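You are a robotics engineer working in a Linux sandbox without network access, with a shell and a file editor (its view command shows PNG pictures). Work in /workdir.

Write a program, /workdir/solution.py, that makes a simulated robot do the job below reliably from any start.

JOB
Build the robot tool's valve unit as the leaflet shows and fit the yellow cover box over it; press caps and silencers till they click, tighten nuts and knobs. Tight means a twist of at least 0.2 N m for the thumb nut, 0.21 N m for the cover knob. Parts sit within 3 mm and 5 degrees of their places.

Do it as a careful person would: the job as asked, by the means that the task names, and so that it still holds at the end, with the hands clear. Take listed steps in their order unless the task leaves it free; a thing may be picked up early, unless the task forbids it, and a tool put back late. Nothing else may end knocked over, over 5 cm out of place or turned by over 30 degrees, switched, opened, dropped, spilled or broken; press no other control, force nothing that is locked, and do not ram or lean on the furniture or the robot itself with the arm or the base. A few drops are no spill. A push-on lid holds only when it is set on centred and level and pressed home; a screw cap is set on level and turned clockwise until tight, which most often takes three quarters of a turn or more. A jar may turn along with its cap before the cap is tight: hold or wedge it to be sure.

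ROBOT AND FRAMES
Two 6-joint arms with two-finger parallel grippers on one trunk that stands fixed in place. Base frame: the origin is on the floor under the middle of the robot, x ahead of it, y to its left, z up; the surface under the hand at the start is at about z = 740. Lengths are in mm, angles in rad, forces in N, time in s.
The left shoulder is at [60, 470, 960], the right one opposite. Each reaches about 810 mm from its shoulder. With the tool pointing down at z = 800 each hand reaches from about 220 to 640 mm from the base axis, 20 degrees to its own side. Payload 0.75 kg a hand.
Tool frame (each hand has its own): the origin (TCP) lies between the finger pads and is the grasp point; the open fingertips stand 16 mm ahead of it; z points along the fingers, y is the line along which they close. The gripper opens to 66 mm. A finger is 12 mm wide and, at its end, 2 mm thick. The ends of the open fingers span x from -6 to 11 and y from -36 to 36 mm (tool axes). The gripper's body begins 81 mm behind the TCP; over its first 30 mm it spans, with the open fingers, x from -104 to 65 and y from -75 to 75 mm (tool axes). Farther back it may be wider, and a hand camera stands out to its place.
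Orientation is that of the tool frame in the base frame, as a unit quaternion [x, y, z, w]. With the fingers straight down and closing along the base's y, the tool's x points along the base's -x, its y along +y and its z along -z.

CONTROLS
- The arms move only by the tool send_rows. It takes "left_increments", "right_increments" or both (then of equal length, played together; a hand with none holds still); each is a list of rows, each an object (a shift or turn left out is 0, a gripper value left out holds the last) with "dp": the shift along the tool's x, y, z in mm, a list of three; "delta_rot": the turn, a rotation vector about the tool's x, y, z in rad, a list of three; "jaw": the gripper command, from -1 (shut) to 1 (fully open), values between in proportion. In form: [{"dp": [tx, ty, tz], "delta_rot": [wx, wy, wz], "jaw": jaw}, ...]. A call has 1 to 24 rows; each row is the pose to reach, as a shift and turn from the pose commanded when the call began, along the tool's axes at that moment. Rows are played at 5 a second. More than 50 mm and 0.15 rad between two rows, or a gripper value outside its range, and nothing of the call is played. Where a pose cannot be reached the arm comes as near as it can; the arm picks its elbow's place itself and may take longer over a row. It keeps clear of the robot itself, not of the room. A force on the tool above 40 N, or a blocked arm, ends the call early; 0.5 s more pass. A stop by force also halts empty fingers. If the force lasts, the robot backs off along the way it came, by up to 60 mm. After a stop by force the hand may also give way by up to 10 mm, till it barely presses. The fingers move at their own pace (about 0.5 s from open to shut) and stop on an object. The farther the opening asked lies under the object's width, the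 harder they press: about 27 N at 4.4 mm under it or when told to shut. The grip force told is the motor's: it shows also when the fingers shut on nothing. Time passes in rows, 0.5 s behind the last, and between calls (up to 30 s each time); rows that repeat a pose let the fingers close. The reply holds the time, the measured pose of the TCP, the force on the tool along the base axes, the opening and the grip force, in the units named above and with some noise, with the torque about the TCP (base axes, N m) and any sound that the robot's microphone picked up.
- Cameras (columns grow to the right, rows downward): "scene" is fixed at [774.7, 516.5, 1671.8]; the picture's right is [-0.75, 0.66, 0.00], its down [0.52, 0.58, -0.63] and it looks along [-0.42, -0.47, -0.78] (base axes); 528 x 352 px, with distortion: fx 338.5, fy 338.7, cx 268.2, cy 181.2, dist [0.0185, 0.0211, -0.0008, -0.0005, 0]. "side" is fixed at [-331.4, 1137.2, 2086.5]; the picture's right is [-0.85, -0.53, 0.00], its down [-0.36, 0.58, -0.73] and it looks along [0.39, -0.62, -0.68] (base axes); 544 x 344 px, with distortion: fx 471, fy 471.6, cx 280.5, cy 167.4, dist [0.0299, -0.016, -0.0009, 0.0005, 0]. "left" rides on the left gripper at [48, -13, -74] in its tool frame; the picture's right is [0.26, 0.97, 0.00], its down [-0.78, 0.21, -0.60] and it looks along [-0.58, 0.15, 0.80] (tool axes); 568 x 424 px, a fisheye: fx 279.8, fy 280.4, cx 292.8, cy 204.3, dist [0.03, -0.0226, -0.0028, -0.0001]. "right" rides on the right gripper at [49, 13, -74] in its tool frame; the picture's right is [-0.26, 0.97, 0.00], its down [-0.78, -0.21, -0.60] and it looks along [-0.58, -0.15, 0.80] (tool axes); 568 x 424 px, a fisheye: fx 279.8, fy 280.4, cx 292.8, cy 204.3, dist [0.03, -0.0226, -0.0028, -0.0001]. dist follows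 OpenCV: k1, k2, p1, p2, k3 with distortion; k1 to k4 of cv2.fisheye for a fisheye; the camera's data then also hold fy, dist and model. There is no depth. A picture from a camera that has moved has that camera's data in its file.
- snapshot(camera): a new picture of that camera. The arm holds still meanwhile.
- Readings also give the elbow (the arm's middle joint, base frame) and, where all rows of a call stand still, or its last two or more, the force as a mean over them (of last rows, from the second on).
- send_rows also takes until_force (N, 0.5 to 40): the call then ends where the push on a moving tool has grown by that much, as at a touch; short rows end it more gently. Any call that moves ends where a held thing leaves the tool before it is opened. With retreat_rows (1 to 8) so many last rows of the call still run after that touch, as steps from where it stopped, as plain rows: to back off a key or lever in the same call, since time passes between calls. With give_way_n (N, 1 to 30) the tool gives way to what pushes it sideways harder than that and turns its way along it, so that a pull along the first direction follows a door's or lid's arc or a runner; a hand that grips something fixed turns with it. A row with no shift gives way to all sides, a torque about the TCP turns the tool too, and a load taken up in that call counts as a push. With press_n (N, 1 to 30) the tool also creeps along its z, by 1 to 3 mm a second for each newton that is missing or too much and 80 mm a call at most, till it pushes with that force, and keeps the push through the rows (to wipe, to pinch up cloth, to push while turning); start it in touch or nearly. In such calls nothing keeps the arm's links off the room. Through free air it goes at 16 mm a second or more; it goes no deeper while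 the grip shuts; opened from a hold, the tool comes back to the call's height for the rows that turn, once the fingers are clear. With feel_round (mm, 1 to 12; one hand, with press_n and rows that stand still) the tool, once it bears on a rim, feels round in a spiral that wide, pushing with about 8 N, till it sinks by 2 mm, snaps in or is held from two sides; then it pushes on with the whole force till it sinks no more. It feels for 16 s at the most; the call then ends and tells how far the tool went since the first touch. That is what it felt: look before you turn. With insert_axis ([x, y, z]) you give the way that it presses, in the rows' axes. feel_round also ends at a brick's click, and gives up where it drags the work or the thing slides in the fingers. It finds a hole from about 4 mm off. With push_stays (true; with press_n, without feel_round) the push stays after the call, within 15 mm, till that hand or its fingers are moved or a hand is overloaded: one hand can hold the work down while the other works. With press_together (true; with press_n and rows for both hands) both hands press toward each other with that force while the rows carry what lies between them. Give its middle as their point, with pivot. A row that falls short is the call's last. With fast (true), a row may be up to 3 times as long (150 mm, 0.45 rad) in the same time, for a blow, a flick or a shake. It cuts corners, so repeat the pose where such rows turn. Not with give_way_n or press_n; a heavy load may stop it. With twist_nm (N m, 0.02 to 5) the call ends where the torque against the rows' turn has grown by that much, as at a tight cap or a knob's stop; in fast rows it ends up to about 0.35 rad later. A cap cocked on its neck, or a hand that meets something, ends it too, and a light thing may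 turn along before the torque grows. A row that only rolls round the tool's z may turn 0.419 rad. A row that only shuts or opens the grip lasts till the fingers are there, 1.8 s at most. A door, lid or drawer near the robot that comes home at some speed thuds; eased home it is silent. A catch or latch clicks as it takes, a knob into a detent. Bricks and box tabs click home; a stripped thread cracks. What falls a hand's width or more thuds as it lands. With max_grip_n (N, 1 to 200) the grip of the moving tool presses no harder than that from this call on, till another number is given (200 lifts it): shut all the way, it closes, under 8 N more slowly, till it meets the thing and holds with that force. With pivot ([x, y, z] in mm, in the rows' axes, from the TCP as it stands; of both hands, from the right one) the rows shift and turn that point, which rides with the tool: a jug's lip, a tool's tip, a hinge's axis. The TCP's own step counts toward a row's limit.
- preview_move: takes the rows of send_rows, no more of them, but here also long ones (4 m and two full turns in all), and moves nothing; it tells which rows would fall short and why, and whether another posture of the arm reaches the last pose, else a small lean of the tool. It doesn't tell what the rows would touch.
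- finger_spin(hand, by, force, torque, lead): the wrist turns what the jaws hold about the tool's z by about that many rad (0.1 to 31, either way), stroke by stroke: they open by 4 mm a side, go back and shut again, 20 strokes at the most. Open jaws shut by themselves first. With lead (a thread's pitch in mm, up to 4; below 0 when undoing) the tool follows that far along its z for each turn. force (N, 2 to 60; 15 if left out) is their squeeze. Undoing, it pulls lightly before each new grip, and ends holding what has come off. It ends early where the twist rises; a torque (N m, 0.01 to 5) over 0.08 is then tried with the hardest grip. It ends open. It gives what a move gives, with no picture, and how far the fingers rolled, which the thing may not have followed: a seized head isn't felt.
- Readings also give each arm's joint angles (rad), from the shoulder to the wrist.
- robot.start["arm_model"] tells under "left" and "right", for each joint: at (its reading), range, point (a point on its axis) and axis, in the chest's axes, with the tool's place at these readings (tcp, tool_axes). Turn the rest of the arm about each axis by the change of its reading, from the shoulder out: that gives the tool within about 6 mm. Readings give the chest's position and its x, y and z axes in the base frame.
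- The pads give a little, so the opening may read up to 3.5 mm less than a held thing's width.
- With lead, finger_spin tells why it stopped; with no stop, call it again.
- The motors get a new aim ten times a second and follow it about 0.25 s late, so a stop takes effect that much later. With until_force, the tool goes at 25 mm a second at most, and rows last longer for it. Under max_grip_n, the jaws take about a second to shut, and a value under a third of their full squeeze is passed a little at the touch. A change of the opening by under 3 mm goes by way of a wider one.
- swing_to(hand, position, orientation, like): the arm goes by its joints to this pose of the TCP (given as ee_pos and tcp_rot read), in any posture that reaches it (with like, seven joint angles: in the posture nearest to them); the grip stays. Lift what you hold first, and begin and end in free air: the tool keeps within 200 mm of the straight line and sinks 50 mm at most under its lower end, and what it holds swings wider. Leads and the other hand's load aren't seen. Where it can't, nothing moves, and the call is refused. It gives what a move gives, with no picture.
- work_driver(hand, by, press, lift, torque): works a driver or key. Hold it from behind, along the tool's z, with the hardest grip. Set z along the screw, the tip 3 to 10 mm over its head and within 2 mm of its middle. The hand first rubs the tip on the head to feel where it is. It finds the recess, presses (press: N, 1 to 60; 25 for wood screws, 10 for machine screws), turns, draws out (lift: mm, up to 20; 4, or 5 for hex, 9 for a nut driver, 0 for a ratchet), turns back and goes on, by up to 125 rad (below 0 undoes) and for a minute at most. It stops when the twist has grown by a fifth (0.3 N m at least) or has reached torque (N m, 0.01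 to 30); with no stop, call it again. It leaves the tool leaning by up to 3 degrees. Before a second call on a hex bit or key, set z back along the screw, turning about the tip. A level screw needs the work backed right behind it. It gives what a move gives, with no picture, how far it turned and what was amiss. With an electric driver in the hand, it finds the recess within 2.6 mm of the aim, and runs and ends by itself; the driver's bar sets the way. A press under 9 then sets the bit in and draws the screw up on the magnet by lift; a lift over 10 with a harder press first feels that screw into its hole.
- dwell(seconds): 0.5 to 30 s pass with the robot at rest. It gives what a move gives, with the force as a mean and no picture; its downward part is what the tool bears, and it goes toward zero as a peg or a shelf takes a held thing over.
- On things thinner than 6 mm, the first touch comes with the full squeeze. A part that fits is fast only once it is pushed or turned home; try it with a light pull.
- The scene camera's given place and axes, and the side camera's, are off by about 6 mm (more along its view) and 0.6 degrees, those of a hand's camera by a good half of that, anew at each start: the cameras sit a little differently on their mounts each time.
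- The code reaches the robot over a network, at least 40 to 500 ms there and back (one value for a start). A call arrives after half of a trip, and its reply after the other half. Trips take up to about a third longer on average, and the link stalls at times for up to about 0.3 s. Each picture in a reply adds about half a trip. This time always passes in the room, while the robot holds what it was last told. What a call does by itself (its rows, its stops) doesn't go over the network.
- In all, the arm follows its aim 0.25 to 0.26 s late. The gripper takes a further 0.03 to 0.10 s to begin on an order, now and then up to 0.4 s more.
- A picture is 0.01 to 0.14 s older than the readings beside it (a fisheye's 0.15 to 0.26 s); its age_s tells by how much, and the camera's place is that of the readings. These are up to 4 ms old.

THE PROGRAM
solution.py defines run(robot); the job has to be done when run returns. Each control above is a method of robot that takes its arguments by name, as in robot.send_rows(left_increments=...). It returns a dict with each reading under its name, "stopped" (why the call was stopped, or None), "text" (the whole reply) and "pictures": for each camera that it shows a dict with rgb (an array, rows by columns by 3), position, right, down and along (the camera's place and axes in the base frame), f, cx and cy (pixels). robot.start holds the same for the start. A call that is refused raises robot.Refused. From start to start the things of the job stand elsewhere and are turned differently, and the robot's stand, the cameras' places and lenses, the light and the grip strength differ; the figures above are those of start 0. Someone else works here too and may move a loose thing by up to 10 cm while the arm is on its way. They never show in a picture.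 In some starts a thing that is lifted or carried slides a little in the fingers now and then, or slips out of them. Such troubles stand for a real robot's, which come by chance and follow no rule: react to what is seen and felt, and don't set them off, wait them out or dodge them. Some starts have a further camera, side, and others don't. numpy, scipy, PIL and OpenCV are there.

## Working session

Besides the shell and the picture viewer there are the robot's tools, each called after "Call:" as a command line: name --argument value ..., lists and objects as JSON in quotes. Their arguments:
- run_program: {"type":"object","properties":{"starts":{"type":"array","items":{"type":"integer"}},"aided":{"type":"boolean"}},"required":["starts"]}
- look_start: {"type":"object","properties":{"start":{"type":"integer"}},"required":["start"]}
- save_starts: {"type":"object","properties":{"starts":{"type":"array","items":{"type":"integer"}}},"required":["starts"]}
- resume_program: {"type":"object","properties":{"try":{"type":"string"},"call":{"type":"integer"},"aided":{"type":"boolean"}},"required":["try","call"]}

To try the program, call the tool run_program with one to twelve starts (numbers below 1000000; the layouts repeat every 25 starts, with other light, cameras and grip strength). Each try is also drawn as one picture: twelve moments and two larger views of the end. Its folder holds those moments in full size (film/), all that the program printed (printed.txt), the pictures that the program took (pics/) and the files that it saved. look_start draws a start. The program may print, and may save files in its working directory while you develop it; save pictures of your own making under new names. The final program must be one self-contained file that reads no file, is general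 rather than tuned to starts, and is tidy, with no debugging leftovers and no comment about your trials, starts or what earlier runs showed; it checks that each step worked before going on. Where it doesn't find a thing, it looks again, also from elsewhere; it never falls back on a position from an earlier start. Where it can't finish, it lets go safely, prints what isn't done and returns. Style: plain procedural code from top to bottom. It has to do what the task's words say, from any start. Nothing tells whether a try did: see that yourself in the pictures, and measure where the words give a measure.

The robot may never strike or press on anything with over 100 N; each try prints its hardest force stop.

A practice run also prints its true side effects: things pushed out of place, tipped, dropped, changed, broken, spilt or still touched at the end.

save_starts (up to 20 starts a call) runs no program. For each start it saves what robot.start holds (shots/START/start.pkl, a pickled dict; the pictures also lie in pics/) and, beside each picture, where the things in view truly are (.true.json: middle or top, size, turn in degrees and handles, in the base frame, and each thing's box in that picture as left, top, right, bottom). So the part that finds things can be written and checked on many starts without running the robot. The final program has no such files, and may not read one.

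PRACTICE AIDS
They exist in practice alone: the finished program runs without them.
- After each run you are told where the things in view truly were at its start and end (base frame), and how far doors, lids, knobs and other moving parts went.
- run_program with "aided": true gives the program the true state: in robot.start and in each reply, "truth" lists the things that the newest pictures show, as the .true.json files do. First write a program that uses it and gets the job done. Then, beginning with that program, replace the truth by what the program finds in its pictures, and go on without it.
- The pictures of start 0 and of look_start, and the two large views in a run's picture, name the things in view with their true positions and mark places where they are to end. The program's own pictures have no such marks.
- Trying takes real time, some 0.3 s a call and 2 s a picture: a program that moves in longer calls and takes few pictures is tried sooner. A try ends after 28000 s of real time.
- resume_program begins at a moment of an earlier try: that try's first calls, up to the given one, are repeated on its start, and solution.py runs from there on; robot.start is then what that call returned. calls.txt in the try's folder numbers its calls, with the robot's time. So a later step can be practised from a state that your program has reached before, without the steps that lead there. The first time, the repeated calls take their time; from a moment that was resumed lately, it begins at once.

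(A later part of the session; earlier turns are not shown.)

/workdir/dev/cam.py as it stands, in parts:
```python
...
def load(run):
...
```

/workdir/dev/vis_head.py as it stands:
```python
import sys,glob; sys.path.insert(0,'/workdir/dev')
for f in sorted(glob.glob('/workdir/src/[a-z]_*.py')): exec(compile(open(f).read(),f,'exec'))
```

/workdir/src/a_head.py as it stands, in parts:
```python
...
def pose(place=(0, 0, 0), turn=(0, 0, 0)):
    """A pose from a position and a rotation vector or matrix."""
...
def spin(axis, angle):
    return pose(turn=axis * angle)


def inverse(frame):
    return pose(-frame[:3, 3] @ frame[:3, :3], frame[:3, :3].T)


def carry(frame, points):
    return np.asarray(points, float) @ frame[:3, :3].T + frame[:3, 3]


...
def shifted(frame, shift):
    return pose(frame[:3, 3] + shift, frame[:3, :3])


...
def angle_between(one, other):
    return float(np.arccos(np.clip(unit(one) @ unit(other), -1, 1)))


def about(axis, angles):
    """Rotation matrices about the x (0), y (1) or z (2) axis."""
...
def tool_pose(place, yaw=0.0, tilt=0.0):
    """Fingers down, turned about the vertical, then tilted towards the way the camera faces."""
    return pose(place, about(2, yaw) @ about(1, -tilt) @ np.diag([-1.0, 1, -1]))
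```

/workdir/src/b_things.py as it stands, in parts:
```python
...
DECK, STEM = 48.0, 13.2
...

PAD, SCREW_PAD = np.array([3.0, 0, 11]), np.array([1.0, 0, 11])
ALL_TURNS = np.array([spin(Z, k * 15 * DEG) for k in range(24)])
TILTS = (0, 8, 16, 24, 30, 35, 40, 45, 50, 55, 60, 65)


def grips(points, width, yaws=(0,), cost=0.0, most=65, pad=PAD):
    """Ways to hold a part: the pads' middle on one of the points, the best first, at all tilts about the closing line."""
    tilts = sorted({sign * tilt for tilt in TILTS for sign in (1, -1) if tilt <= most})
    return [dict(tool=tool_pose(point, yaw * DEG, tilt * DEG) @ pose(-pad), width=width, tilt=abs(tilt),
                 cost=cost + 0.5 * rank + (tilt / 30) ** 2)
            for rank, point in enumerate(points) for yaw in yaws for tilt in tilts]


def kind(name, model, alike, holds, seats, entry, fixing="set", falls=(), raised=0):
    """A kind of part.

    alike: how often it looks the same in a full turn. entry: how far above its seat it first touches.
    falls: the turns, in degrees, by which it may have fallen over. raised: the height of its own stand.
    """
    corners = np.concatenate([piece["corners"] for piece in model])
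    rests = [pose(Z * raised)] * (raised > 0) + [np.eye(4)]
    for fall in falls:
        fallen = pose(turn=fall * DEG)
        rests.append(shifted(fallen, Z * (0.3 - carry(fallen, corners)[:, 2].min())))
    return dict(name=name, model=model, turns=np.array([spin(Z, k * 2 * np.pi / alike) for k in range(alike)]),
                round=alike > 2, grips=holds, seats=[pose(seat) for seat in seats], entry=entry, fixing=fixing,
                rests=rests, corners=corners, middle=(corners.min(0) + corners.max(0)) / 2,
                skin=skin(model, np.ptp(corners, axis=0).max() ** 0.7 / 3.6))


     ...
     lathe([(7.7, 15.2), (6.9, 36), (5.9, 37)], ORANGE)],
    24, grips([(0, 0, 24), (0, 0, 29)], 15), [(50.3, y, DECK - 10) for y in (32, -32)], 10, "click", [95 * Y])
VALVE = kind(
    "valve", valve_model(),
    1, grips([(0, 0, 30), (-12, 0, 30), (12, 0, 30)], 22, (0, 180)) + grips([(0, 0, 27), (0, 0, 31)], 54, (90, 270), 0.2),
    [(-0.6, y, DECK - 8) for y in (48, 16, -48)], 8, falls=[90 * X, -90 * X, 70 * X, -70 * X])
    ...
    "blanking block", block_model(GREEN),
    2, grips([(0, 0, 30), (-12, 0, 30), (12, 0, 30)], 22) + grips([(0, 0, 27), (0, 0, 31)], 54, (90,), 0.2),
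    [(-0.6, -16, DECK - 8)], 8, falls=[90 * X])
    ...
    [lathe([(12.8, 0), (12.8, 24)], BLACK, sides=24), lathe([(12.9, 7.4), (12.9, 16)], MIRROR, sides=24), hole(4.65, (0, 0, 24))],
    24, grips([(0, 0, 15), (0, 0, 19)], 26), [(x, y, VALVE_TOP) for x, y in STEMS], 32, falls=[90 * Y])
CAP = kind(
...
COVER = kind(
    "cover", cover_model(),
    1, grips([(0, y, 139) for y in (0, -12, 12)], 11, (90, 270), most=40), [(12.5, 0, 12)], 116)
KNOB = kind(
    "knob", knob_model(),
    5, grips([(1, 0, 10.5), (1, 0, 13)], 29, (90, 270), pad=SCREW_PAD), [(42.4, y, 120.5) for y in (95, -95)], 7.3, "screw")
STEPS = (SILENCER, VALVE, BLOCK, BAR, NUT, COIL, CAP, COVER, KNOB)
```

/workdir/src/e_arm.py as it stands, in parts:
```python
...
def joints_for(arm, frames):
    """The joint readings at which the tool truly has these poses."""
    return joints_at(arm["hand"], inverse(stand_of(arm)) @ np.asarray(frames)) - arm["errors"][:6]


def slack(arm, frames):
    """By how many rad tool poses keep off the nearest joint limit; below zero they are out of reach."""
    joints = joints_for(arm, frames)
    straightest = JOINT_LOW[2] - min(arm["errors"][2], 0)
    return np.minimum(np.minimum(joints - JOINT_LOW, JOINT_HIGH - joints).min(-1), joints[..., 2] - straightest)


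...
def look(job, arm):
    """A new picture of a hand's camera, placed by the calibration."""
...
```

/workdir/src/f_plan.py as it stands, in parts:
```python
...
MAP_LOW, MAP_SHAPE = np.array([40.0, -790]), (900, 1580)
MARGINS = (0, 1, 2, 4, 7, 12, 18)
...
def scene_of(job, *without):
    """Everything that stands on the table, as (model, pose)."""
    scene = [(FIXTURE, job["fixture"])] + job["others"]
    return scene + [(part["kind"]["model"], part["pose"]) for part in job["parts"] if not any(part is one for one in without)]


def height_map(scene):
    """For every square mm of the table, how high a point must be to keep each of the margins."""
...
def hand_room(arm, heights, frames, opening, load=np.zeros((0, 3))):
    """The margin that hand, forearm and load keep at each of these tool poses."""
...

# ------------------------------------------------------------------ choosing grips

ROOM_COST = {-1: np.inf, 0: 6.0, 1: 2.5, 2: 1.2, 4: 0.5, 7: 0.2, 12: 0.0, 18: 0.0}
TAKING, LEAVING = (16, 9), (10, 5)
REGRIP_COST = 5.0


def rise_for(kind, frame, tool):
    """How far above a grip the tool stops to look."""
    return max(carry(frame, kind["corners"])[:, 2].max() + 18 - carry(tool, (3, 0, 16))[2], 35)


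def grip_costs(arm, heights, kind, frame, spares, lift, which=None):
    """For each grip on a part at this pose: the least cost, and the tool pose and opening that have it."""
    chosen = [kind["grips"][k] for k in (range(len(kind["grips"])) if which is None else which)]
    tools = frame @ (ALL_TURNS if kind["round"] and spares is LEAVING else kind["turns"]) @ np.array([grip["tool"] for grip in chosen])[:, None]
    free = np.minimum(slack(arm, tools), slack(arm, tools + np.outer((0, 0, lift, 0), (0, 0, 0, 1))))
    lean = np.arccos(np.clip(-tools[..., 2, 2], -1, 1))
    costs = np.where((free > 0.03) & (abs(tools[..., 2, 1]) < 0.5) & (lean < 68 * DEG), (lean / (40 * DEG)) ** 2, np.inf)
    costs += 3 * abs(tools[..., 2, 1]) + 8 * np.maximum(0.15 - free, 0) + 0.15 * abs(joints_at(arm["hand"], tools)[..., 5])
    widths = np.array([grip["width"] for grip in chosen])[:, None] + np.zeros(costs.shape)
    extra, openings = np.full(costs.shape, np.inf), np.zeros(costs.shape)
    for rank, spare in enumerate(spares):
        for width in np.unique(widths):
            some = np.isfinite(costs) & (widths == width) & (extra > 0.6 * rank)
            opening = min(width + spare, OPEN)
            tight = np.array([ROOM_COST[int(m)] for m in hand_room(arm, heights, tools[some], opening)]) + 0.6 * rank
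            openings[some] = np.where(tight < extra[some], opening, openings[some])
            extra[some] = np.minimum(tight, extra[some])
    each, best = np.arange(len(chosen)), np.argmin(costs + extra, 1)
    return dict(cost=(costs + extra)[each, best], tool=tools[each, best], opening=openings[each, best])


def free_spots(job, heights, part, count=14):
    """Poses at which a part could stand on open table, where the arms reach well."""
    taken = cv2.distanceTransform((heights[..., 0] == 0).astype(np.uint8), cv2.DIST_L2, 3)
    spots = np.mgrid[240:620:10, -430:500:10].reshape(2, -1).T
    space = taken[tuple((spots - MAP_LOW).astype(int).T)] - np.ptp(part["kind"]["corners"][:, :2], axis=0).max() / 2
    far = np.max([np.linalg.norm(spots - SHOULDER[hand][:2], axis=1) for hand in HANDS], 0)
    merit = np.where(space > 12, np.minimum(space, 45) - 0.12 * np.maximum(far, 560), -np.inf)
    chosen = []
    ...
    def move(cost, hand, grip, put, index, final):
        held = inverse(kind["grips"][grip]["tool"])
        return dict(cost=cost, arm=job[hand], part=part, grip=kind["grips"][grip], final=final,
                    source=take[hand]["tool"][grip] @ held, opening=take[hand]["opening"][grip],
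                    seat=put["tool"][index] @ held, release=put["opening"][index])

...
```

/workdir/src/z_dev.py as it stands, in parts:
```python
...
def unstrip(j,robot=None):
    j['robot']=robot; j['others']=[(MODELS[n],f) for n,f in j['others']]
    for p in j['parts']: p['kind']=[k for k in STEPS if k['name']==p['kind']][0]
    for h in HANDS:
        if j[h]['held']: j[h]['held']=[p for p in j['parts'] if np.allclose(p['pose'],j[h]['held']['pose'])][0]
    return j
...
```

```bash
cd /workdir; cut -c1-220 runs/013_start0/trace.txt
```

```text
  #47 t=98 r 18 travel [ 558.1 -227.   811.3] off [-4.6  1.7 -5.7] 1.4 deg F [4. 2. 4.] w 0.0 g 20.4   
  #48 t=99 r  5 go [ 562.3 -228.4  771.6] off [-0.4  0.3  0.6] 0.3 deg F [4. 1. 4.] w 0.0 g 20.6   
  #49 t=101 r  7 lower [ 561.4 -228.8  755.2] off [-1.3 -0.1  2.2] 0.5 deg F [-18.  -9.  10.] w 0.0 g 20.2   
(560, -230) 0 0 1 d [ -4.3  17.1   7.1   6.9 -15.8  -8.3] moved [0. 0. 0. 0. 0. 0.] [-1.3 -0.1 -1.8] [-17.0, -8.2, 11.5] [0.18, -0.15, -0.07] None
(560, -230) 0 5 1 d [ -4.3  25.2   7.9   6.7 -12.7  -8.5] moved [ 0.1 -1.1  2.5 -0.4 -3.4  0.2] [-1.2 -0.1 -1.9] [-11.4, -5.6, 16.5] [-0.08, -0.27, 0.06] None
(560, -230) 0 10 1 d [-4.5 33.6  8.1  6.5 -9.1 -8.7] moved [ 0.2 -2.5  5.8 -0.9 -7.2  0.4] [-1.2 -0.1 -2. ] [-6.3, -3.8, 19.5] [0.03, -0.07, -0.03] None
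(560, -230) 0 15 1 d [-3.6 41.  10.4  3.7 -8.4 -7. ] moved [-0.6 -3.   6.9  1.3 -8.2 -1.3] [-1.2 -0.2 -2. ] [-4.6, -2.3, 22.1] [-0.22, 0.15, -0.03] None
(560, -230) 0 20 1 d [-3.6 48.  13.9  3.1 -8.8 -5.1] moved [-0.6 -3.   6.8  1.3 -8.1 -3.2] [-1.2 -0.2 -2. ] [-6.1, -2.8, 25.4] [-0.16, 0.17, 0.03] None
(560, -230) 0 20 0.7 d [-3.6 48.  13.9  2.1 -9.2 -5.1] moved [-0.6 -3.   6.8  1.3 -8.1 -3.2] [-1.2 -0.2 -2. ] [-2.6, -2.0, 25.1] [-0.23, 0.31, 0.06] None
(560, -230) 0 20 1.4 d [-3.6 48.  13.9  3.8 -8.4 -5.1] moved [-0.6 -3.   6.8  1.3 -8.1 -3.2] [-1.2 -0.2 -2. ] [-3.0, -1.2, 25.6] [-0.17, 0.31, 0.03] None
(560, -230) 0 20 1 d [-3.6 48.  13.9  3.1 -8.8 -5.1] moved [-0.6 -3.   6.8  1.3 -8.1 -3.2] [-1.2 -0.2 -2. ] [-3.7, -3.0, 27.5] [-0.2, 0.3, 0.03] None
(560, -230) 0 10 1 d [ -3.5  30.8  14.    3.5 -15.8  -4.7] moved [-0.8  0.2 -0.1  2.1 -0.5 -3.6] [-1.2 -0.1 -1.9] [-5.7, -3.9, 19.8] [-0.15, 0.34, 0.01] None
(560, -230) 0 0 1 d [ -3.3  15.5  10.4   4.3 -19.   -6.4] moved [-0.9  1.7 -3.3  2.5  3.2 -1.9] [-1.2 -0.1 -1.8] [-16.8, -8.2, 12.1] [0.17, -0.11, -0.05] None
(560, -230) 0 -5 1 d [ -3.4   7.2  10.    5.  -20.5  -6.6] moved [-0.8  3.  -6.4  2.5  4.9 -1.7] [-0.9  0.1 -1.7] [-21.3, -9.8, 8.7] [-0.04, -0.13, 0.03] None
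  #50 t=121 r  5 go [ 562.6 -227.7  803.4] off [-0.1  1.  -3.6] 0.4 deg F [ 1.  0. -6.] w 0.0 g 20.0   
  #51 t=125 r 12 travel [ 553.8 -232.   817.8] off [-1.3  0.3  1.5] 0.4 deg F [4. 0. 5.] w 0.0 g 20.0   
  #52 t=126 r  5 go [ 554.7 -229.7  771.7] off [-0.4  2.6  1.3] 0.4 deg F [-9. -4.  6.] w 0.0 g 19.9   
  #53 t=127 r  1 go [ 554.8 -231.5  768.4] off [-0.3  0.9  0.1] 0.2 deg F [3. 2. 5.] w 0.0 g 20.3   
  #54 t=129 r  6 lower [ 555.9 -230.9  757.8] off [0.7 1.5 5.4] 0.2 deg F [-20.  -8.  16.] w 0.0 g 20.4   
(560, -230) 30 0 1 d [ -3.2  20.7   0.8  -6.  -24.2   7.5] moved [ -0.9   0.8  -1.5  11.2   0.6 -13. ] [1.  1.7 1.4] [-19.8, -8.9, 15.3] [-0.24, 0.3, 0.08] None
(560, -230) 30 5 1 d [ -5.3  26.6   3.6  11.4  -5.4 -14. ] moved [ 1.2  1.8 -0.4 -6.5 -5.9  8.5] [1.3 2.1 1.1] [-18.4, -9.0, 17.5] [0.12, -0.06, -0.04] None
(560, -230) 30 10 1 d [ -3.1  33.5   8.5 -11.2   3.8  10. ] moved [ -1.    1.8  -1.5  15.9  -2.8 -15.4] [1.3 2.  1.2] [-12.0, -4.5, 18.2] [0.13, -0.14, -0.09] None
(560, -230) 30 15 1 d [-3.2 40.2 12.7 -9.1 16.1  5.8] moved [ -0.9   2.   -1.9  13.6  -2.8 -11.2] [1.4 2.  1.2] [-8.3, -3.3, 21.3] [-0.07, -0.22, 0.07] None
(560, -230) 30 20 1 d [-4.  46.  23.6  1.7 13.6 -3.6] moved [-0.1  3.  -8.9  2.7 12.1 -1.8] [1.4 1.9 1.3] [-7.0, -2.1, 20.9] [0.06, -0.4, 0.06] None
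(560, -230) 30 20 0.7 d [-3.7 46.1 24.8 -2.2 31.4  1.7] moved [ -0.4   2.9 -10.1   6.1  15.4  -7.2] [1.3 1.9 1.4] [0.4, 0.8, 18.8] [0.25, -0.38, -0.05] None
(560, -230) 30 20 1.4 d [-3.3 45.3 22.9 -6.3  3.7  5. ] moved [ -0.9   3.7  -8.2  10.9   7.9 -10.5] [1.6 2.  1.1] [-2.5, 0.0, 27.3] [-0.33, 0.43, 0.09] None
(560, -230) 30 20 1 d [-4.1 45.8 22.4  0.4 17.2 -0. ] moved [-0.1  3.2 -7.7  3.9  8.5 -5.4] [1.4 2.  1.2] [-2.8, -2.2, 24.4] [0.05, 0.05, -0.09] None
(560, -230) 30 10 1 d [-4.7 32.7 11.5  6.1 -0.9 -7.3] moved [ 0.5  2.5 -4.5 -1.4  1.9  1.9] [1.4 2.1 1.2] [-3.1, -2.5, 20.7] [-0.13, 0.54, -0.11] None
(560, -230) 30 0 1 d [ -5.4  17.9   0.6  14.7 -10.3 -22.8] moved [  1.3   3.7  -1.3  -9.5 -13.3  17.4] [2.5 2.6 1.1] [-10.2, -5.1, 15.3] [-0.26, 0.41, 0.09] None
(560, -230) 30 -5 1 d [-3.8  9.  -2.2  4.7 -9.5 -4.8] moved [ -0.3   5.6  -2.4   0.6 -26.5  -0.6] [4.8 3.1 1.7] [-7.9, -2.7, 5.0] [-0.22, 0.25, 0.1] None
  #55 t=149 r  5 go [ 554.1 -232.5  801.8] off [-1.  -0.2 -4.6] 0.5 deg F [10.  4. -7.] w 0.0 g 20.1   
  #56 t=152 r 11 travel [ 262.7 -297.6  819.5] off [0.4 0.5 2.5] 0.9 deg F [ 7.  6. -6.] w 0.0 g 19.6   
  #57 t=154 r  5 go [ 263.7 -298.6  770.2] off [ 1.4 -0.5 -0.8] 0.3 deg F [2. 1. 5.] w 0.0 g 20.1   
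  #58 t=154 r  1 go [ 262.9 -298.3  768.7] off [ 0.6 -0.3 -0.3] 0.4 deg F [2. 1. 5.] w 0.0 g 20.1   
  #59 t=156 r  6 lower [ 262.6 -298.2  755.4] off [ 0.3 -0.1  2.4] 0.2 deg F [-3. -2. 21.] w 0.0 g 20.4   
(260, -300) 0 0 1 d [ -2.6  17.5   5.6   9.2 -12.2  -7.2] moved [0. 0. 0. 0. 0. 0.] [ 0.3 -0.1 -1.6] [-4.4, -2.7, 21.6] [-0.27, 0.31, 0.11] None
(260, -300) 0 5 1 d [ -2.6  20.8   7.1   9.1 -12.2  -7.2] moved [0. 0. 0. 0. 0. 0.] [ 0.3 -0.1 -1.6] [-0.7, -1.3, 22.5] [-0.43, 0.48, 0.03] None
(260, -300) 0 10 1 d [-1.1 24.9  6.8  5.8 -8.7 -2.8] moved [-1.4 -0.8  1.8  3.2 -3.5 -4.4] [ 0.4 -0.2 -1.6] [-1.5, -1.2, 29.0] [-0.47, 0.52, 0.02] None
(260, -300) 0 15 1 d [-1.1 28.2  8.3  5.6 -8.8 -2.8] moved [-1.4 -0.8  1.8  3.2 -3.5 -4.4] [ 0.4 -0.2 -1.6] [-4.5, -3.0, 31.8] [-0.13, 0.22, -0.06] None
(260, -300) 0 20 1 d [-1.1 31.5  9.9  5.5 -8.8 -2.8] moved [-1.4 -0.8  1.8  3.2 -3.5 -4.4] [ 0.4 -0.2 -1.6] [1.2, -0.2, 32.0] [-0.41, 0.56, -0.05] None
(260, -300) 0 20 0.7 d [-1.7 32.2  8.5  6.7 -6.3 -2.8] moved [-0.9 -1.5  3.2  1.7 -6.1 -4.4] [ 0.4 -0.2 -1.6] [0.7, 0.0, 31.6] [-0.39, 0.55, -0.08] None
(260, -300) 0 20 1.4 d [-1.6 32.4  8.   7.1 -5.9 -2.7] moved [-1.  -1.7  3.7  1.7 -6.4 -4.5] [ 0.3 -0.3 -1.6] [-0.2, -0.4, 30.6] [-0.39, 0.52, -0.08] None
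(260, -300) 0 20 1 d [ -2.8  32.1   8.7  11.7  -7.  -10.2] moved [ 0.2 -1.4  2.9 -3.  -5.4  2.9] [ 0.4 -0.3 -1.6] [0.6, -2.2, 36.7] [-0.42, 0.6, -0.09] None
(260, -300) 0 10 1 d [ -3.3  25.5   5.7  12.   -6.8 -10.7] moved [ 0.7 -1.4  3.  -3.  -5.4  3.4] [ 0.3 -0.2 -1.6] [-7.2, -7.0, 26.1] [0.06, -0.06, -0.02] None
(260, -300) 0 0 1 d [-1.7 18.3  3.7  6.  -8.6 -3.4] moved [-0.9 -0.9  1.9  3.2 -3.5 -3.9] [ 0.3 -0.1 -1.6] [-2.3, -1.0, 24.0] [-0.48, 0.49, 0.12] None
(260, -300) 0 -5 1 d [-1.7 15.4  2.2  6.2 -8.9 -3.4] moved [-0.9 -1.2  1.9  3.2 -3.2 -3.8] [ 0.3 -0.1 -1.5] [-5.7, -5.5, 15.1] [0.06, -0.14, 0.09] None
  #60 t=176 r  5 go [ 263.5 -297.2  807.8] off [1.2 0.8 0.8] 0.1 deg F [-0. -1. -8.] w 0.0 g 20.4   
no route [ 295.68 -293.24  816.36]
  #61 t=179 r  7 go [ 296.2 -292.7  771.5] off [0.6 0.5 1.1] 0.6 deg F [3. 2. 5.] w 0.0 g 20.0   
  #62 t=180 r  1 go [ 295.6 -292.7  767.2] off [-0.1  0.5 -1.2] 0.7 deg F [4. 1. 6.] w 0.0 g 20.4   
  #63 t=182 r  5 lower [ 298.8 -296.   757.4] off [ 3.1 -2.8  5.1] 1.5 deg F [-4. -2.  5.] w 0.0 g 0.0  stopped in row 5 (right hand): the force on the tool passed its limit at 49 N (the readings are from after the stop)
(300, -290) 30 0 1 d [ 0.9  2.5  1.4  2.9  8.1 -2.6] moved [-0.9 -2.4 -1.4 -2.9 -8.1  2.6] [ 2.9 -2.9  1.2] [-1.1, 0.0, -6.5] [0.23, -0.27, -0.05] None
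(300, -290) 30 5 1 d [ 1.3  6.2  3.   3.5 -4.9 -2.8] moved [-1.3 -2.5 -1.2 -3.5 -7.9  2.8] [ 2.9 -3.   1.2] [2.4, 2.0, 0.6] [-0.01, 0.03, -0.02] None
(300, -290) 30 10 1 d [ 1.4 14.3  5.7  4.3 -4.  -2.1] moved [ -1.4  -6.8  -2.   -4.1 -21.7   2.1] [ 2.  -3.6  1.2] [1.3, 2.8, -1.5] [0.25, -0.34, -0.11] None
(300, -290) 30 15 1 d [  3.9  18.5   8.2  14.2 -14.3  -9.7] moved [ -3.9  -7.3  -2.7 -13.9 -24.2   9.7] [ 1.9 -3.6  1.2] [4.4, 4.9, 5.9] [0.07, -0.07, -0.13] None
(300, -290) 30 20 1 d [  0.4  23.8  11.9  -1.7 -18.8  -1.3] moved [ -0.4  -8.9  -4.6   2.  -32.6   1.3] [ 1.8 -3.8  1.1] [1.6, 0.2, 10.8] [0.28, -0.37, 0.13] None
(300, -290) 30 20 0.7 d [ -3.2  27.2  17.5 -19.5 -22.5  12.9] moved [  3.2 -12.4 -10.2  20.  -51.  -12.9] [ 1.9 -3.8  1.1] [3.2, 3.9, 11.3] [0.29, -0.44, -0.13] None
(300, -290) 30 20 1.4 d [ 0.2 26.1 16.  -4.8  8.9  1. ] moved [ -0.2 -11.3  -8.7   5.  -45.7  -0.9] [ 1.9 -3.8  1.1] [2.1, 1.9, 12.8] [-0.01, 0.0, -0.1] None
(300, -290) 30 20 1 d [ 0.1 26.1 15.7 -6.2 -6.2  0.4] moved [ -0.1 -11.3  -8.5   6.5 -45.2  -0.4] [ 1.9 -3.9  1.1] [5.9, 3.8, 15.4] [-0.12, 0.18, 0.05] None
(300, -290) 30 10 1 d [ -3.1  17.4  10.2 -16.6  12.7  10.3] moved [  3.1 -10.   -6.5  16.8 -38.4 -10.3] [ 1.8 -3.7  1.1] [1.8, -0.1, 12.5] [-0.17, 0.31, 0.17] None
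(300, -290) 30 0 1 d [ -5.    9.6   5.4 -29.4  18.6  16.2] moved [  5.   -9.5  -5.4  29.3 -18.5 -16.2] [ 4.4 -2.5  2.8] [2.5, -0.9, 3.8] [-0.19, 0.26, 0.12] None
(300, -290) 30 -5 1 d [ -2.7   5.9   3.6 -13.3  16.1  11.8] moved [  2.7  -9.6  -5.4  13.2  -3.2 -11.8] [ 6.3 -0.6  4.4] [2.4, 1.4, -1.7] [-0.14, 0.19, 0.07] None
  #64 t=201 r  4 go [ 294.3 -295.9  806.2] off [-1.4 -2.7 -0.1] 0.6 deg F [-1. -2. -9.] w 0.0 g 0.0   
```

```bash
cd /workdir; python - <<'EOF'
p='src/f_plan.py'; s=open(p).read()
i=s.index('# ------------------------------------------------------------------ choosing grips')
s=s[:i]+'''# ------------------------------------------------------------------ choosing grips

ROOM_COST = np.array([np.inf, 6.0, 2.5, 1.2, 0.5, 0.2, 0.0, 0.0])
TAKING, LEAVING = (16, 9), (10, 5)
REGRIP_COST = 5.0


def rise_for(kind, frame, tool):
    """How far above a grip the tool stops to look."""
    return max(carry(frame, kind["corners"])[:, 2].max() + 18 - carry(tool, (3, 0, 16))[2], 35)


def grip_costs(arm, heights, kind, frame, fitting):
    """For each grip on a part at this pose: the least cost, and the tool pose, opening and stroke that go with it."""
    turns = ALL_TURNS if kind["round"] and fitting else kind["turns"]
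    tools = frame @ turns @ np.array([grip["tool"] for grip in kind["grips"]])[:, None]
    above = tools + np.outer((0, 0, kind["approach"] if fitting else 50, 0), (0, 0, 0, 1))
    free, joints = np.minimum(slack(arm, tools), slack(arm, above)), joints_for(arm, above)
    lean, askew = np.arccos(np.clip(-tools[..., 2, 2], -1, 1)), abs(tools[..., 2, 1])
    costs = np.where((free > 0.03) & (askew < 0.5) & (lean < 68 * DEG), (1 + 1.8 * fitting) * (lean / (40 * DEG)) ** 2, np.inf)
    costs += 3 * askew + 8 * np.maximum(0.15 - free, 0) + 2 * np.maximum(0.9 - joints[..., 2], 0)
    widths = np.array([grip["width"] for grip in kind["grips"]])[:, None] + np.zeros(costs.shape)
    extra, openings, strokes = np.full(costs.shape, np.inf), np.zeros(costs.shape), np.zeros(costs.shape)
    for rank, spare in enumerate(LEAVING if fitting else TAKING):
        for width in np.unique(widths):
            some = np.isfinite(costs) & (widths == width) & (extra > 0.6 * rank)
            opening = min(width + spare, OPEN)
            tight = ROOM_COST[np.searchsorted((-1,) + MARGINS, hand_room(arm, heights, tools[some], opening))] + 0.6 * rank
            openings[some] = np.where(tight < extra[some], opening, openings[some])
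            extra[some] = np.minimum(tight, extra[some])
    if fitting and kind["fixing"] == "screw":
        usable = unbroken = (free > 0.12) & (extra < 1.5)
        for step in range(1, len(turns)):
            unbroken = unbroken & np.roll(usable, step, 1)
            strokes += unbroken * 2 * np.pi / len(turns)
        costs += np.where(strokes > 0.7, 7 / (strokes + 1e-9), np.inf)
    else:
        costs += 0.15 * abs(joints[..., 5])
    each, best = np.arange(len(costs)), np.argmin(costs + extra, 1)
    return dict(cost=(costs + extra)[each, best], tool=tools[each, best], opening=openings[each, best], stroke=strokes[each, best])


def free_spots(heights, part):
    """Poses in which a part could rest on open table, upright or as it lies now, where both arms reach well."""
    kind = part["kind"]
    open_table = cv2.distanceTransform((heights[..., 0] == 0).astype(np.uint8), cv2.DIST_L2, 3)
    spots = np.mgrid[220:620:10, -430:500:10].reshape(2, -1).T
    far = np.max([np.linalg.norm(spots - SHOULDER[hand][:2], axis=1) for hand in HANDS], 0)
    choices = [(np.eye(4), [0] if kind["round"] else np.arange(0, 360 / len(kind["turns"]), 30))]
    lying = [rest for rest in kind["rests"] if abs(rest[2, 2]) < 0.2]
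    if lying and part["pose"][2, 2] < 0.9:
        choices.append((max(lying, key=lambda rest: rest[2, :3] @ part["pose"][2, :3]), np.arange(0, 360, 30)))
    frames = []
    for rest, yaws in choices:
        for yaw in yaws:
            frame = spin(Z, yaw * DEG) @ rest
            foot = (carry(frame, kind["skin"]["points"])[:, :2] + (spots - MAP_LOW)[:, None]).astype(np.int32)
            space = open_table[foot[..., 0], foot[..., 1]].min(1)
            merit = np.where(space > 12, np.minimum(space, 45) - 0.12 * np.maximum(far, 560), -np.inf)
            for _ in range(max(4, 12 // len(yaws))):
                if np.isfinite(merit.max()):
                    spot = spots[np.argmax(merit)]
                    frames.append(shifted(frame, (*spot, TABLE_Z)))
                    merit[np.linalg.norm(spots - spot, axis=1) < 55] = -np.inf
    return frames


def plan_move(job, part, seat, regrips=True):
    """The best next move for a part: straight to its seat, or to a spot from which new grips get it there."""
    kind, heights = part["kind"], height_map(scene_of(job, part))

    def grips_at(frame, fitting=False):
        both = [grip_costs(job[hand], heights, kind, frame, fitting) for hand in HANDS]
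        return {key: np.array([each[key] for each in both]) for key in both[0]}

    own = np.array([grip["cost"] for grip in kind["grips"]])
    source, ends = grips_at(part["pose"]), [grips_at(job["fixture"] @ seat, True)]
    taking = source["cost"] + own + [[0.3 * job[hand]["parked"]] for hand in HANDS]
    if regrips and (taking + ends[0]["cost"]).min() > taking.min() + ends[0]["cost"].min() + REGRIP_COST + 1:
        ends += [grips_at(spot) for spot in free_spots(heights, part)]
    costs = np.array([end["cost"] for end in ends])
    onward = np.r_[0, np.full(len(ends) - 1, np.inf)][:, None, None]
    for _ in range(3):
        onward[1:] = (costs[1:] + own + (costs + onward).min(0)).min((1, 2), keepdims=True, initial=np.inf) + REGRIP_COST
    total = taking + costs + onward
    end, hand, grip = np.unravel_index(np.argmin(total), total.shape)
    held = inverse(kind["grips"][grip]["tool"])
    return dict(cost=total.min(), arm=job[HANDS[hand]], part=part, grip=kind["grips"][grip], final=end == 0,
                source=source["tool"][hand, grip] @ held, opening=source["opening"][hand, grip],
                seat=ends[end]["tool"][hand, grip] @ held, release=ends[end]["opening"][hand, grip],
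                stroke=ends[end]["stroke"][hand, grip],
                least=(taking.min(1), ends[0]["cost"].min(1)),  # DEV
                )


def best_move(job, kind, seat):
    """The cheapest move towards a seat among the loose parts of a kind, or None."""
    parts = [part for part in job["parts"] if part["kind"] is kind and not part["placed"]]
    for regrips, limit in ((False, REGRIP_COST + 2), (True, np.inf)):
        moves = [move for move in (plan_move(job, part, seat, regrips) for part in parts) if move["cost"] < limit]
        if moves:
            return min(moves, key=lambda each: each["cost"])
    return None
'''
open(p,'w').write(s)
p='src/b_things.py'; s=open(p).read()
s=s.replace("PAD, SCREW_PAD = np.array([3.0, 0, 11]), np.array([1.0, 0, 11])","PAD, SCREW_PAD = np.array([3.0, 0, 11]), np.array([0.0, 0, 11])")
s=s.replace("TILTS = (0, 8, 16, 24, 30, 35, 40, 45, 50, 55, 60, 65)","TILTS = (0, 8, 16, 24, 30, 35, 40, 45, 50, 55, 60, 65, 75, 90, 105, 120)")
s=s.replace('''width=width, tilt=abs(tilt),
                 cost=cost + 0.5 * rank + (tilt / 30) ** 2)''','''width=width, tilt=abs(tilt), cost=cost + 0.5 * rank)''')
s=s.replace("entry=entry, fixing=fixing,","entry=entry, fixing=fixing,\n                approach=1.1 * entry + 22,")
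s=s.replace("grips([(0, 0, 24), (0, 0, 29)], 15)","grips([(0, 0, 24), (0, 0, 29)], 15, most=120)")
s=s.replace("grips([(0, 0, 27), (0, 0, 31)], 54, (90, 270), 0.2)","grips([(0, 0, 27), (0, 0, 31)], 54, (90, 270), 0.2, 120)")
s=s.replace("grips([(0, 0, 27), (0, 0, 31)], 54, (90,), 0.2)","grips([(0, 0, 27), (0, 0, 31)], 54, (90,), 0.2, 120)")
s=s.replace("grips([(0, 0, 15), (0, 0, 19)], 26)","grips([(0, 0, 15), (0, 0, 19)], 26, most=120)")
s=s.replace("grips([(0, y, 139) for y in (0, -12, 12)], 11, (90, 270), most=40)","grips([(0, 0, 142.5)], 11, (90, 270), most=45, pad=np.array([2.0, 0, 3]))")
open(p,'w').write(s)
EOF
cat > dev/t53.py <<'EOF'
exec(open('/workdir/dev/vis_head.py').read())
ONLY=os.environ.get('ONLY')
for s in map(int,sys.argv[1:]):
    job=unstrip(pickle.load(open(f'tmp/found_{s}.pkl','rb')))
    [job[h].setdefault('parked',False) for h in HANDS]; print('layout',s,job['fixture'][:2,3].round()); out=[]; t0=time.time()
    for k in STEPS:
        for seat in k['seats']:
            c=[p for p in job['parts'] if p['kind'] is k and not p['placed']]
            if not c: out.append('MISSING'); continue
            txt=''; p=c[0]
            for n in range(4):
                if ONLY and not any(o in k['name'] for o in ONLY.split(',')): break
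                m=best_move(job,k,seat)
                if m is None:
                    m=plan_move(job,p,seat,False); txt+=' NONE %s %s %s take %s give %s'%(k['name'],carry(p['pose'],k['middle']).round(),p['pose'][:3,2].round(1),m['least'][0].round(1),m['least'][1].round(1)); break
                p=m['part']; g=m['grip']['tool']
                if not txt: txt=k['name'][-4:]+('L' if p['pose'][2,2]<.9 else '')+':'
                txt+=' %s%.0f>%.0f%s(%.1f)'%(m['arm']['hand'][0],angle_between((m['source']@g)[:3,2],-Z)/DEG,angle_between((m['seat']@g)[:3,2],-Z)/DEG,('s%.0f'%(m['stroke']/DEG) if m['stroke'] else '') if m['final'] else '@%d,%d'%tuple(m['seat'][:2,3]),m['cost'])
                p['pose']=m['seat']
                if m['final']: break
            p.update(pose=job['fixture']@seat,placed=True)
            if txt and (m['cost']>4.5 or n or k['fixing']=='screw' or k is COVER): out.append(txt)
    print('  ',' | '.join(out),'%.0fs'%(time.time()-t0),flush=True)
EOF
(python dev/t53.py 0 1 2 3 4 6 7 8 > tmp/p1.txt 2>&1 &  python dev/t53.py 9 10 11 12 13 14 15 18 23 > tmp/p2.txt 2>&1; wait); cat tmp/p1.txt tmp/p2.txt
```

```text
Still running in the background as job /tmp/bash_jobs.1000/97bb050cca66 (pid 5448).
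```

```bash
cd /workdir; cat tmp/p1.txt tmp/p2.txt; kill -- -$(cat /tmp/bash_jobs.1000/97bb050cca66/pid); pkill -f t53.py
```

```text
layout 0 [383. -50.]
   alve: l8>8@220,90(7.7) r0>0(1.8) |  nut: l0>0s315(1.8) |  nut: r0>0s300(1.8) | over: r16>16(0.8) | knob: r24>24s90(7.6) | knob: r8>8s300(2.3) 57s
layout 1 [436.  97.]
   ncer: l40>40(5.8) |  nut: l0>0s315(2.0) |  nut: l0>0s315(2.4) | over: r0>0@310,-200(11.2) l45>45(6.1) | knob: r8>8@250,10(7.5) l0>0s315(2.0) | knob: r24>24s90(7.1) 51s
layout 2 [383.  51.]
   alve: l24>24(5.1) |  nut: l16>16s330(2.9) |  nut: r16>16s225(3.6) | over: r30>30(3.2) | knob: l0>0s315(2.3) | knob: r8>8s195(2.7) 41s
layout 3 [428.   0.]
   alveL: l30>40@250,220(8.9) l8>8(1.6) | alveL: l0>0@240,160(18.5) l40>50@230,90(10.6) r0>0(1.9) |  nut: l16>16s315(3.3) |  nut: r24>24s210(5.8) | coil: l45>45(7.3) | over: r30>30(3.1) | knob: r0>0@240,0(7.4) l0>0s300(2.2) | knob: r8>8s210(2.6) 130s
layout 4 [440.   1.]
   alve: l45>45@240,100(10.2) l8>8(1.4) |  NONE valve [591.  45. 751.] [0.6 0.8 0. ] take [inf inf] give [1.8 0.5] |  nut: l0>0s315(1.7) |  nut: r35>35s150(7.0) | over: r30>30(3.3) | knob: r0>0@250,10(7.5) l0>0s300(2.0) | knob: r0>0s315(2.1) 75s
layout 6 [433. 102.]
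    nut: l8>8s285(2.7) |  nut: l16>16s180(4.1) | over: r0>0@300,-210(11.7) l45>45(6.5) | knob: l0>0s315(2.0) | knob: r24>24s90(7.2) 48s
layout 7 [ 383. -153.]
   alve: l0>0@360,40(6.3) r8>8(0.8) | alve: l0>0@230,-60(6.8) r0>0(1.0) |  nut: r0>0s285(1.8) |  nut: r0>0s315(1.8) | coil: l35>35(5.0) | coil: l30>30@240,29(7.6) r0>0(0.5) | cap: l35>35(5.2) | cap: l0>0@240,20(7.1) r0>0(0.9) | over: r0>0(0.3) | knob: r8>8s315(2.1) | knob: r40>40s135(9.2) 122s
layout 8 [431. -51.]
   alve: l35>35@280,0(9.7) r8>8(0.7) |  NONE valve [617. -64. 774.] [0. 0. 1.] take [inf inf] give [4.5 0.3] |  nut: r16>16s120(5.7) |  nut: r0>0s315(1.7) | cap: l30>30(4.6) | over: r24>24(1.7) |  NONE knob [554.   1. 749.] [0. 0. 1.] take [inf inf] give [4.1 8.1] |  NONE knob [610.   2. 749.] [0. 0. 1.] take [inf inf] give [inf 1.5] 64s
layout 9 [ 437. -101.]
   ncer: l35>35@290,-29(6.9) r0>0(0.2) | alve: l30>30(5.8) | alve: l24>24(5.6) | alveL: l35>55@240,-50(11.7) r8>8(1.3) | lock: l0>0@240,-60(6.1) r8>8(0.8) |  nut: r0>0s285(2.1) |  nut: r0>0s315(1.7) | coil: l45>45(6.5) | cap: r30>30(5.1) | over: r8>8(1.0) | knob: r24>24s105(6.9) |  NONE knob [634. -90. 749.] [0. 0. 1.] take [inf inf] give [inf 1.5] 63s
layout 10 [430.   1.]
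    NONE silencer [562. 101. 749.] [ 0.9  0.4 -0.1] take [inf inf] give [1.2 0.5] | alve: l30>30(6.2) |  nut: l0>0s300(1.7) |  nut: r0>0s300(2.2) | over: r30>30(3.0) | knob: r8>8@240,60(7.6) l0>0s315(1.9) |  NONE knob [591. -30. 749.] [0. 0. 1.] take [inf inf] give [inf 1.7] 45s
layout 11 [ 431. -201.]
   ncer: l0>0@270,-50(5.6) r0>0(0.2) | ncer: l0>0@270,-50(5.5) r0>0(0.2) | alve: l0>0@340,10(6.2) r8>8(0.7) | alve: l35>35@330,0(8.5) r0>0(1.0) | lock: l40>40@290,-30(9.4) r8>8(0.7) |  nut: r0>0s285(1.8) |  nut: r16>16s330(2.8) | coil: l0>0@310,-10(6.2) r0>0(0.5) | cap: r35>35(5.2) | over: r0>0(0.2) | knob: r0>0s300(1.8) | knob: r8>8s315(2.3) 132s
layout 12 [428. 103.]
   ncerL: l5>5@230,-90(13.3) l50>45(7.0) | lock: l40>40@250,-80(9.3) l8>8(1.0) |  nut: l0>0s315(1.7) |  nut: l0>0s315(1.9) |  NONE cover [ 408. -223.  814.] [0. 0. 1.] take [inf 0.2] give [0.6 inf] | knob: r0>0@240,0(7.3) l0>0s315(1.7) | knob: r24>24s90(7.3) 137s
layout 13 [482. 103.]
   alve: l35>35@300,50(10.1) l8>8(1.6) |  nut: l16>16s315(3.1) |  nut: r24>24s90(7.6) | over: r0>0@280,-40(7.1) l24>24(2.2) | knob: r35>35@290,89(9.4) l0>0s300(2.0) |  NONE knob [650.  55. 749.] [0. 0. 1.] take [inf inf] give [7.2 7.5] 68s
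layout 14 [430.   1.]
    nut: l0>0s300(2.0) |  nut: r0>0s300(1.8) | over: r30>30(3.0) | knob: r30>30@240,-60(9.3) l0>0s300(2.3) |  NONE knob [600.  27. 749.] [0. 0. 1.] take [inf inf] give [inf 1.7] 67s
layout 15 [434. -49.]
   alve: l16>16@240,40(6.6) r0>0(1.1) |  bar: l16>16(4.5) |  nut: r16>16s105(5.8) |  nut: r16>16s330(3.1) | coil: l45>45(7.0) | over: r24>24(2.0) | knob: r30>30s75(9.7) | knob: r16>16s255(5.2) 65s
layout 18 [444. 104.]
   alveL: l35>55@260,-50(10.2) l0>0(1.1) |  nut: l0>0s315(1.7) |  nut: l0>0s300(2.2) |  NONE cover [ 454. -310.  814.] [0. 0. 1.] take [inf 0.1] give [0.7 inf] | knob: l24>24s270(4.6) |  NONE knob [671.  60. 749.] [0. 0. 1.] take [inf inf] give [5.8 6.5] 59s
```

```bash
cd /workdir; python - <<'EOF'
p='src/b_things.py'; s=open(p).read()
i=s.index('def grips('); j=s.index('def kind(')
s=s[:i]+'''def grips(points, width, yaws=(0,), cost=0.0, most=65, pad=PAD, roll=0, fits=True):
    """Ways to hold a part: the pads' middle on one of the points, the best first, at all tilts about the closing line.

    roll turns them about the part's x. A grip that fits will do for the seat; the others only move the part about.
    """
    tilts = sorted({sign * tilt for tilt in TILTS for sign in (1, -1) if tilt <= most})
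    return [dict(tool=pose(point, X * roll * DEG) @ tool_pose((0, 0, 0), yaw * DEG, tilt * DEG) @ pose(-pad),
                 width=width, cost=cost + 0.5 * rank, fits=fits)
            for rank, point in enumerate(points) for yaw in yaws for tilt in tilts]


'''+s[j:]
s=s.replace('''24, grips([(0, 0, 24), (0, 0, 29)], 15, most=120), [''','''24, grips([(0, 0, 24), (0, 0, 29)], 15, most=120) + grips([(0, 0, 18.5)], 37, (0, 180), 3, 0, roll=90, fits=False),
    [''')
s=s.replace('''54, (90, 270), 0.2, 120),
''','''54, (90, 270), 0.2, 120)
    + grips([(STEM, 0, 54)], 8.6, range(0, 360, 30), 2, fits=False)
    + [grip for roll in (90, -90) for grip in grips([(-3, 0, 22)], 27, (0, 180), 1.5, roll=roll, fits=False)],
''')
s=s.replace('''grips([(0, 0, 15), (0, 0, 19)], 26, most=120), [''','''grips([(0, 0, 15), (0, 0, 19)], 26, most=120) + grips([(0, 0, 12)], 24, (0, 180), 2, 0, roll=90, fits=False),
    [''')
s=s.replace("(90, 270), most=45, pad=np.array([2.0, 0, 3]))","(90, 270), most=60, pad=np.array([2.0, 0, 3]))")
open(p,'w').write(s)
p='src/f_plan.py'; s=open(p).read()
s=s.replace('''    costs = np.where((free > 0.03) & (askew < 0.5) & (lean < 68 * DEG), (1''','''    allowed = [[grip["fits"] or not fitting] for grip in kind["grips"]] & (free > 0.03) & (askew < 0.5) & (lean < 68 * DEG)
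    costs = np.where(allowed, (1''')
s=s.replace('''    far = np.max([np.linalg.norm(spots - SHOULDER[hand][:2], axis=1) for hand in HANDS], 0)
''','''    far = np.max([np.linalg.norm(spots - SHOULDER[hand][:2], axis=1) for hand in HANDS], 0)
    handy = np.minimum(open_table[tuple((spots - MAP_LOW).astype(int).T)], 60) - 0.12 * np.maximum(far, 560)
''')
s=s.replace('''            space = open_table[foot[..., 0], foot[..., 1]].min(1)
            merit = np.where(space > 12, np.minimum(space, 45) - 0.12 * np.maximum(far, 560), -np.inf)
''','''            merit = np.where(open_table[foot[..., 0], foot[..., 1]].min(1) > 12, handy, -np.inf)
''')
s=s.replace('''    source, ends = grips_at(part["pose"]), [grips_at(job["fixture"] @ seat, True)]
    taking = source["cost"] + own + [[0.3 * job[hand]["parked"]] for hand in HANDS]
    if regrips and (taking + ends[0]["cost"]).min() > taking.min() + ends[0]["cost"].min() + REGRIP_COST + 1:
''','''    source, ends = grips_at(part["pose"]), [grips_at(job["fixture"] @ seat, True)]
    taking = source["cost"] + own + [[0.3 * job[hand]["parked"]] for hand in HANDS]
    if aside or regrips and (taking + ends[0]["cost"]).min() > taking.min() + ends[0]["cost"].min() + REGRIP_COST + 1:
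''')
s=s.replace('''    total = taking + costs + onward
''','''    onward[0] = np.inf if aside else 0
    total = taking + costs + onward
''')
s=s.replace("def plan_move(job, part, seat, regrips=True):","def plan_move(job, part, seat, regrips=True, aside=False):")
s+='''

def knob_moves(job):
    """Moves that take the knobs from where the fitted cover would bar the way to them."""
    covered = dict(job, others=job["others"] + [(COVER["model"], job["fixture"] @ COVER["seats"][0])])
    for part, seat in zip([part for part in job["parts"] if part["kind"] is KNOB], KNOB["seats"]):
        heights = height_map(scene_of(covered, part))
        if min(grip_costs(job[hand], heights, KNOB, part["pose"], False)["cost"].min() for hand in HANDS) > 4:
            yield plan_move(job, part, seat, aside=True)
'''
open(p,'w').write(s)
p='dev/t53.py'; s=open(p).read()
s=s.replace('''        for seat in k['seats']:
''','''        if k is COVER and (not ONLY or 'knob' in ONLY):
            for m in knob_moves(job): out.append('ASIDE %s>%s(%.1f)'%(m['part']['pose'][:2,3].round(),m['seat'][:2,3].round(),m['cost'])); m['part']['pose']=m['seat']
        for seat in k['seats']:
''')
s=s.replace("if ONLY and not any(o in k['name'] for o in ONLY.split(',')): break","if ONLY and not any(o in k['name'] for o in ONLY.split(',')): break")
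open(p,'w').write(s)
EOF
ONLY=silencer,valve timeout 250 python -m cProfile -s tottime dev/t53.py 4 10 2>&1 | head -24 | cut -c1-250
```

```text
layout 4 [440.   1.]
   alve: l45>45@250,110(10.2) l8>8(1.4) | alveL: l24>24@249,-80(19.2) r40>50@250,-80(9.7) r0>0(1.3) 146s
layout 10 [430.   1.]
   ncerL: l16>5@280,50(21.5) l50>45(7.1) | alve: l30>30(6.2) 69s
         2295934 function calls (2281298 primitive calls) in 217.917 seconds

   Ordered by: internal time

   ncalls  tottime  percall  cumtime  percall filename:lineno(function)
     9349  107.417    0.011  155.503    0.017 f_plan.py:37(room)
     7120   37.812    0.005  199.618    0.028 f_plan.py:55(hand_room)
    55055   31.972    0.001   31.972    0.001 {method 'reduce' of 'numpy.ufunc' objects}
    38361   13.722    0.000   13.722    0.000 _methods.py:98(_clip)
       29    4.061    0.140    5.969    0.206 f_plan.py:15(height_map)
    12433    3.531    0.000    6.741    0.001 e_arm.py:30(joints_at)
    14827    3.087    0.000    3.087    0.000 {method 'astype' of 'numpy.ndarray' objects}
     1028    2.050    0.002  206.915    0.201 f_plan.py:116(grip_costs)
        6    1.820    0.303    2.333    0.389 f_plan.py:147(free_spots)
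    45888    1.165    0.000    1.366    0.000 a_head.py:81(about)
    33025    1.118    0.000    1.118    0.000 {built-in method numpy.array}
      551    0.709    0.001    0.709    0.001 {dilate}
      537    0.635    0.001    1.667    0.003 b_solids.py:7(solid)
    12433    0.523    0.000    0.575    0.000 shape_base.py:380(stack)
     3084    0.435    0.000    3.843    0.001 e_arm.py:57(joints_for)
```

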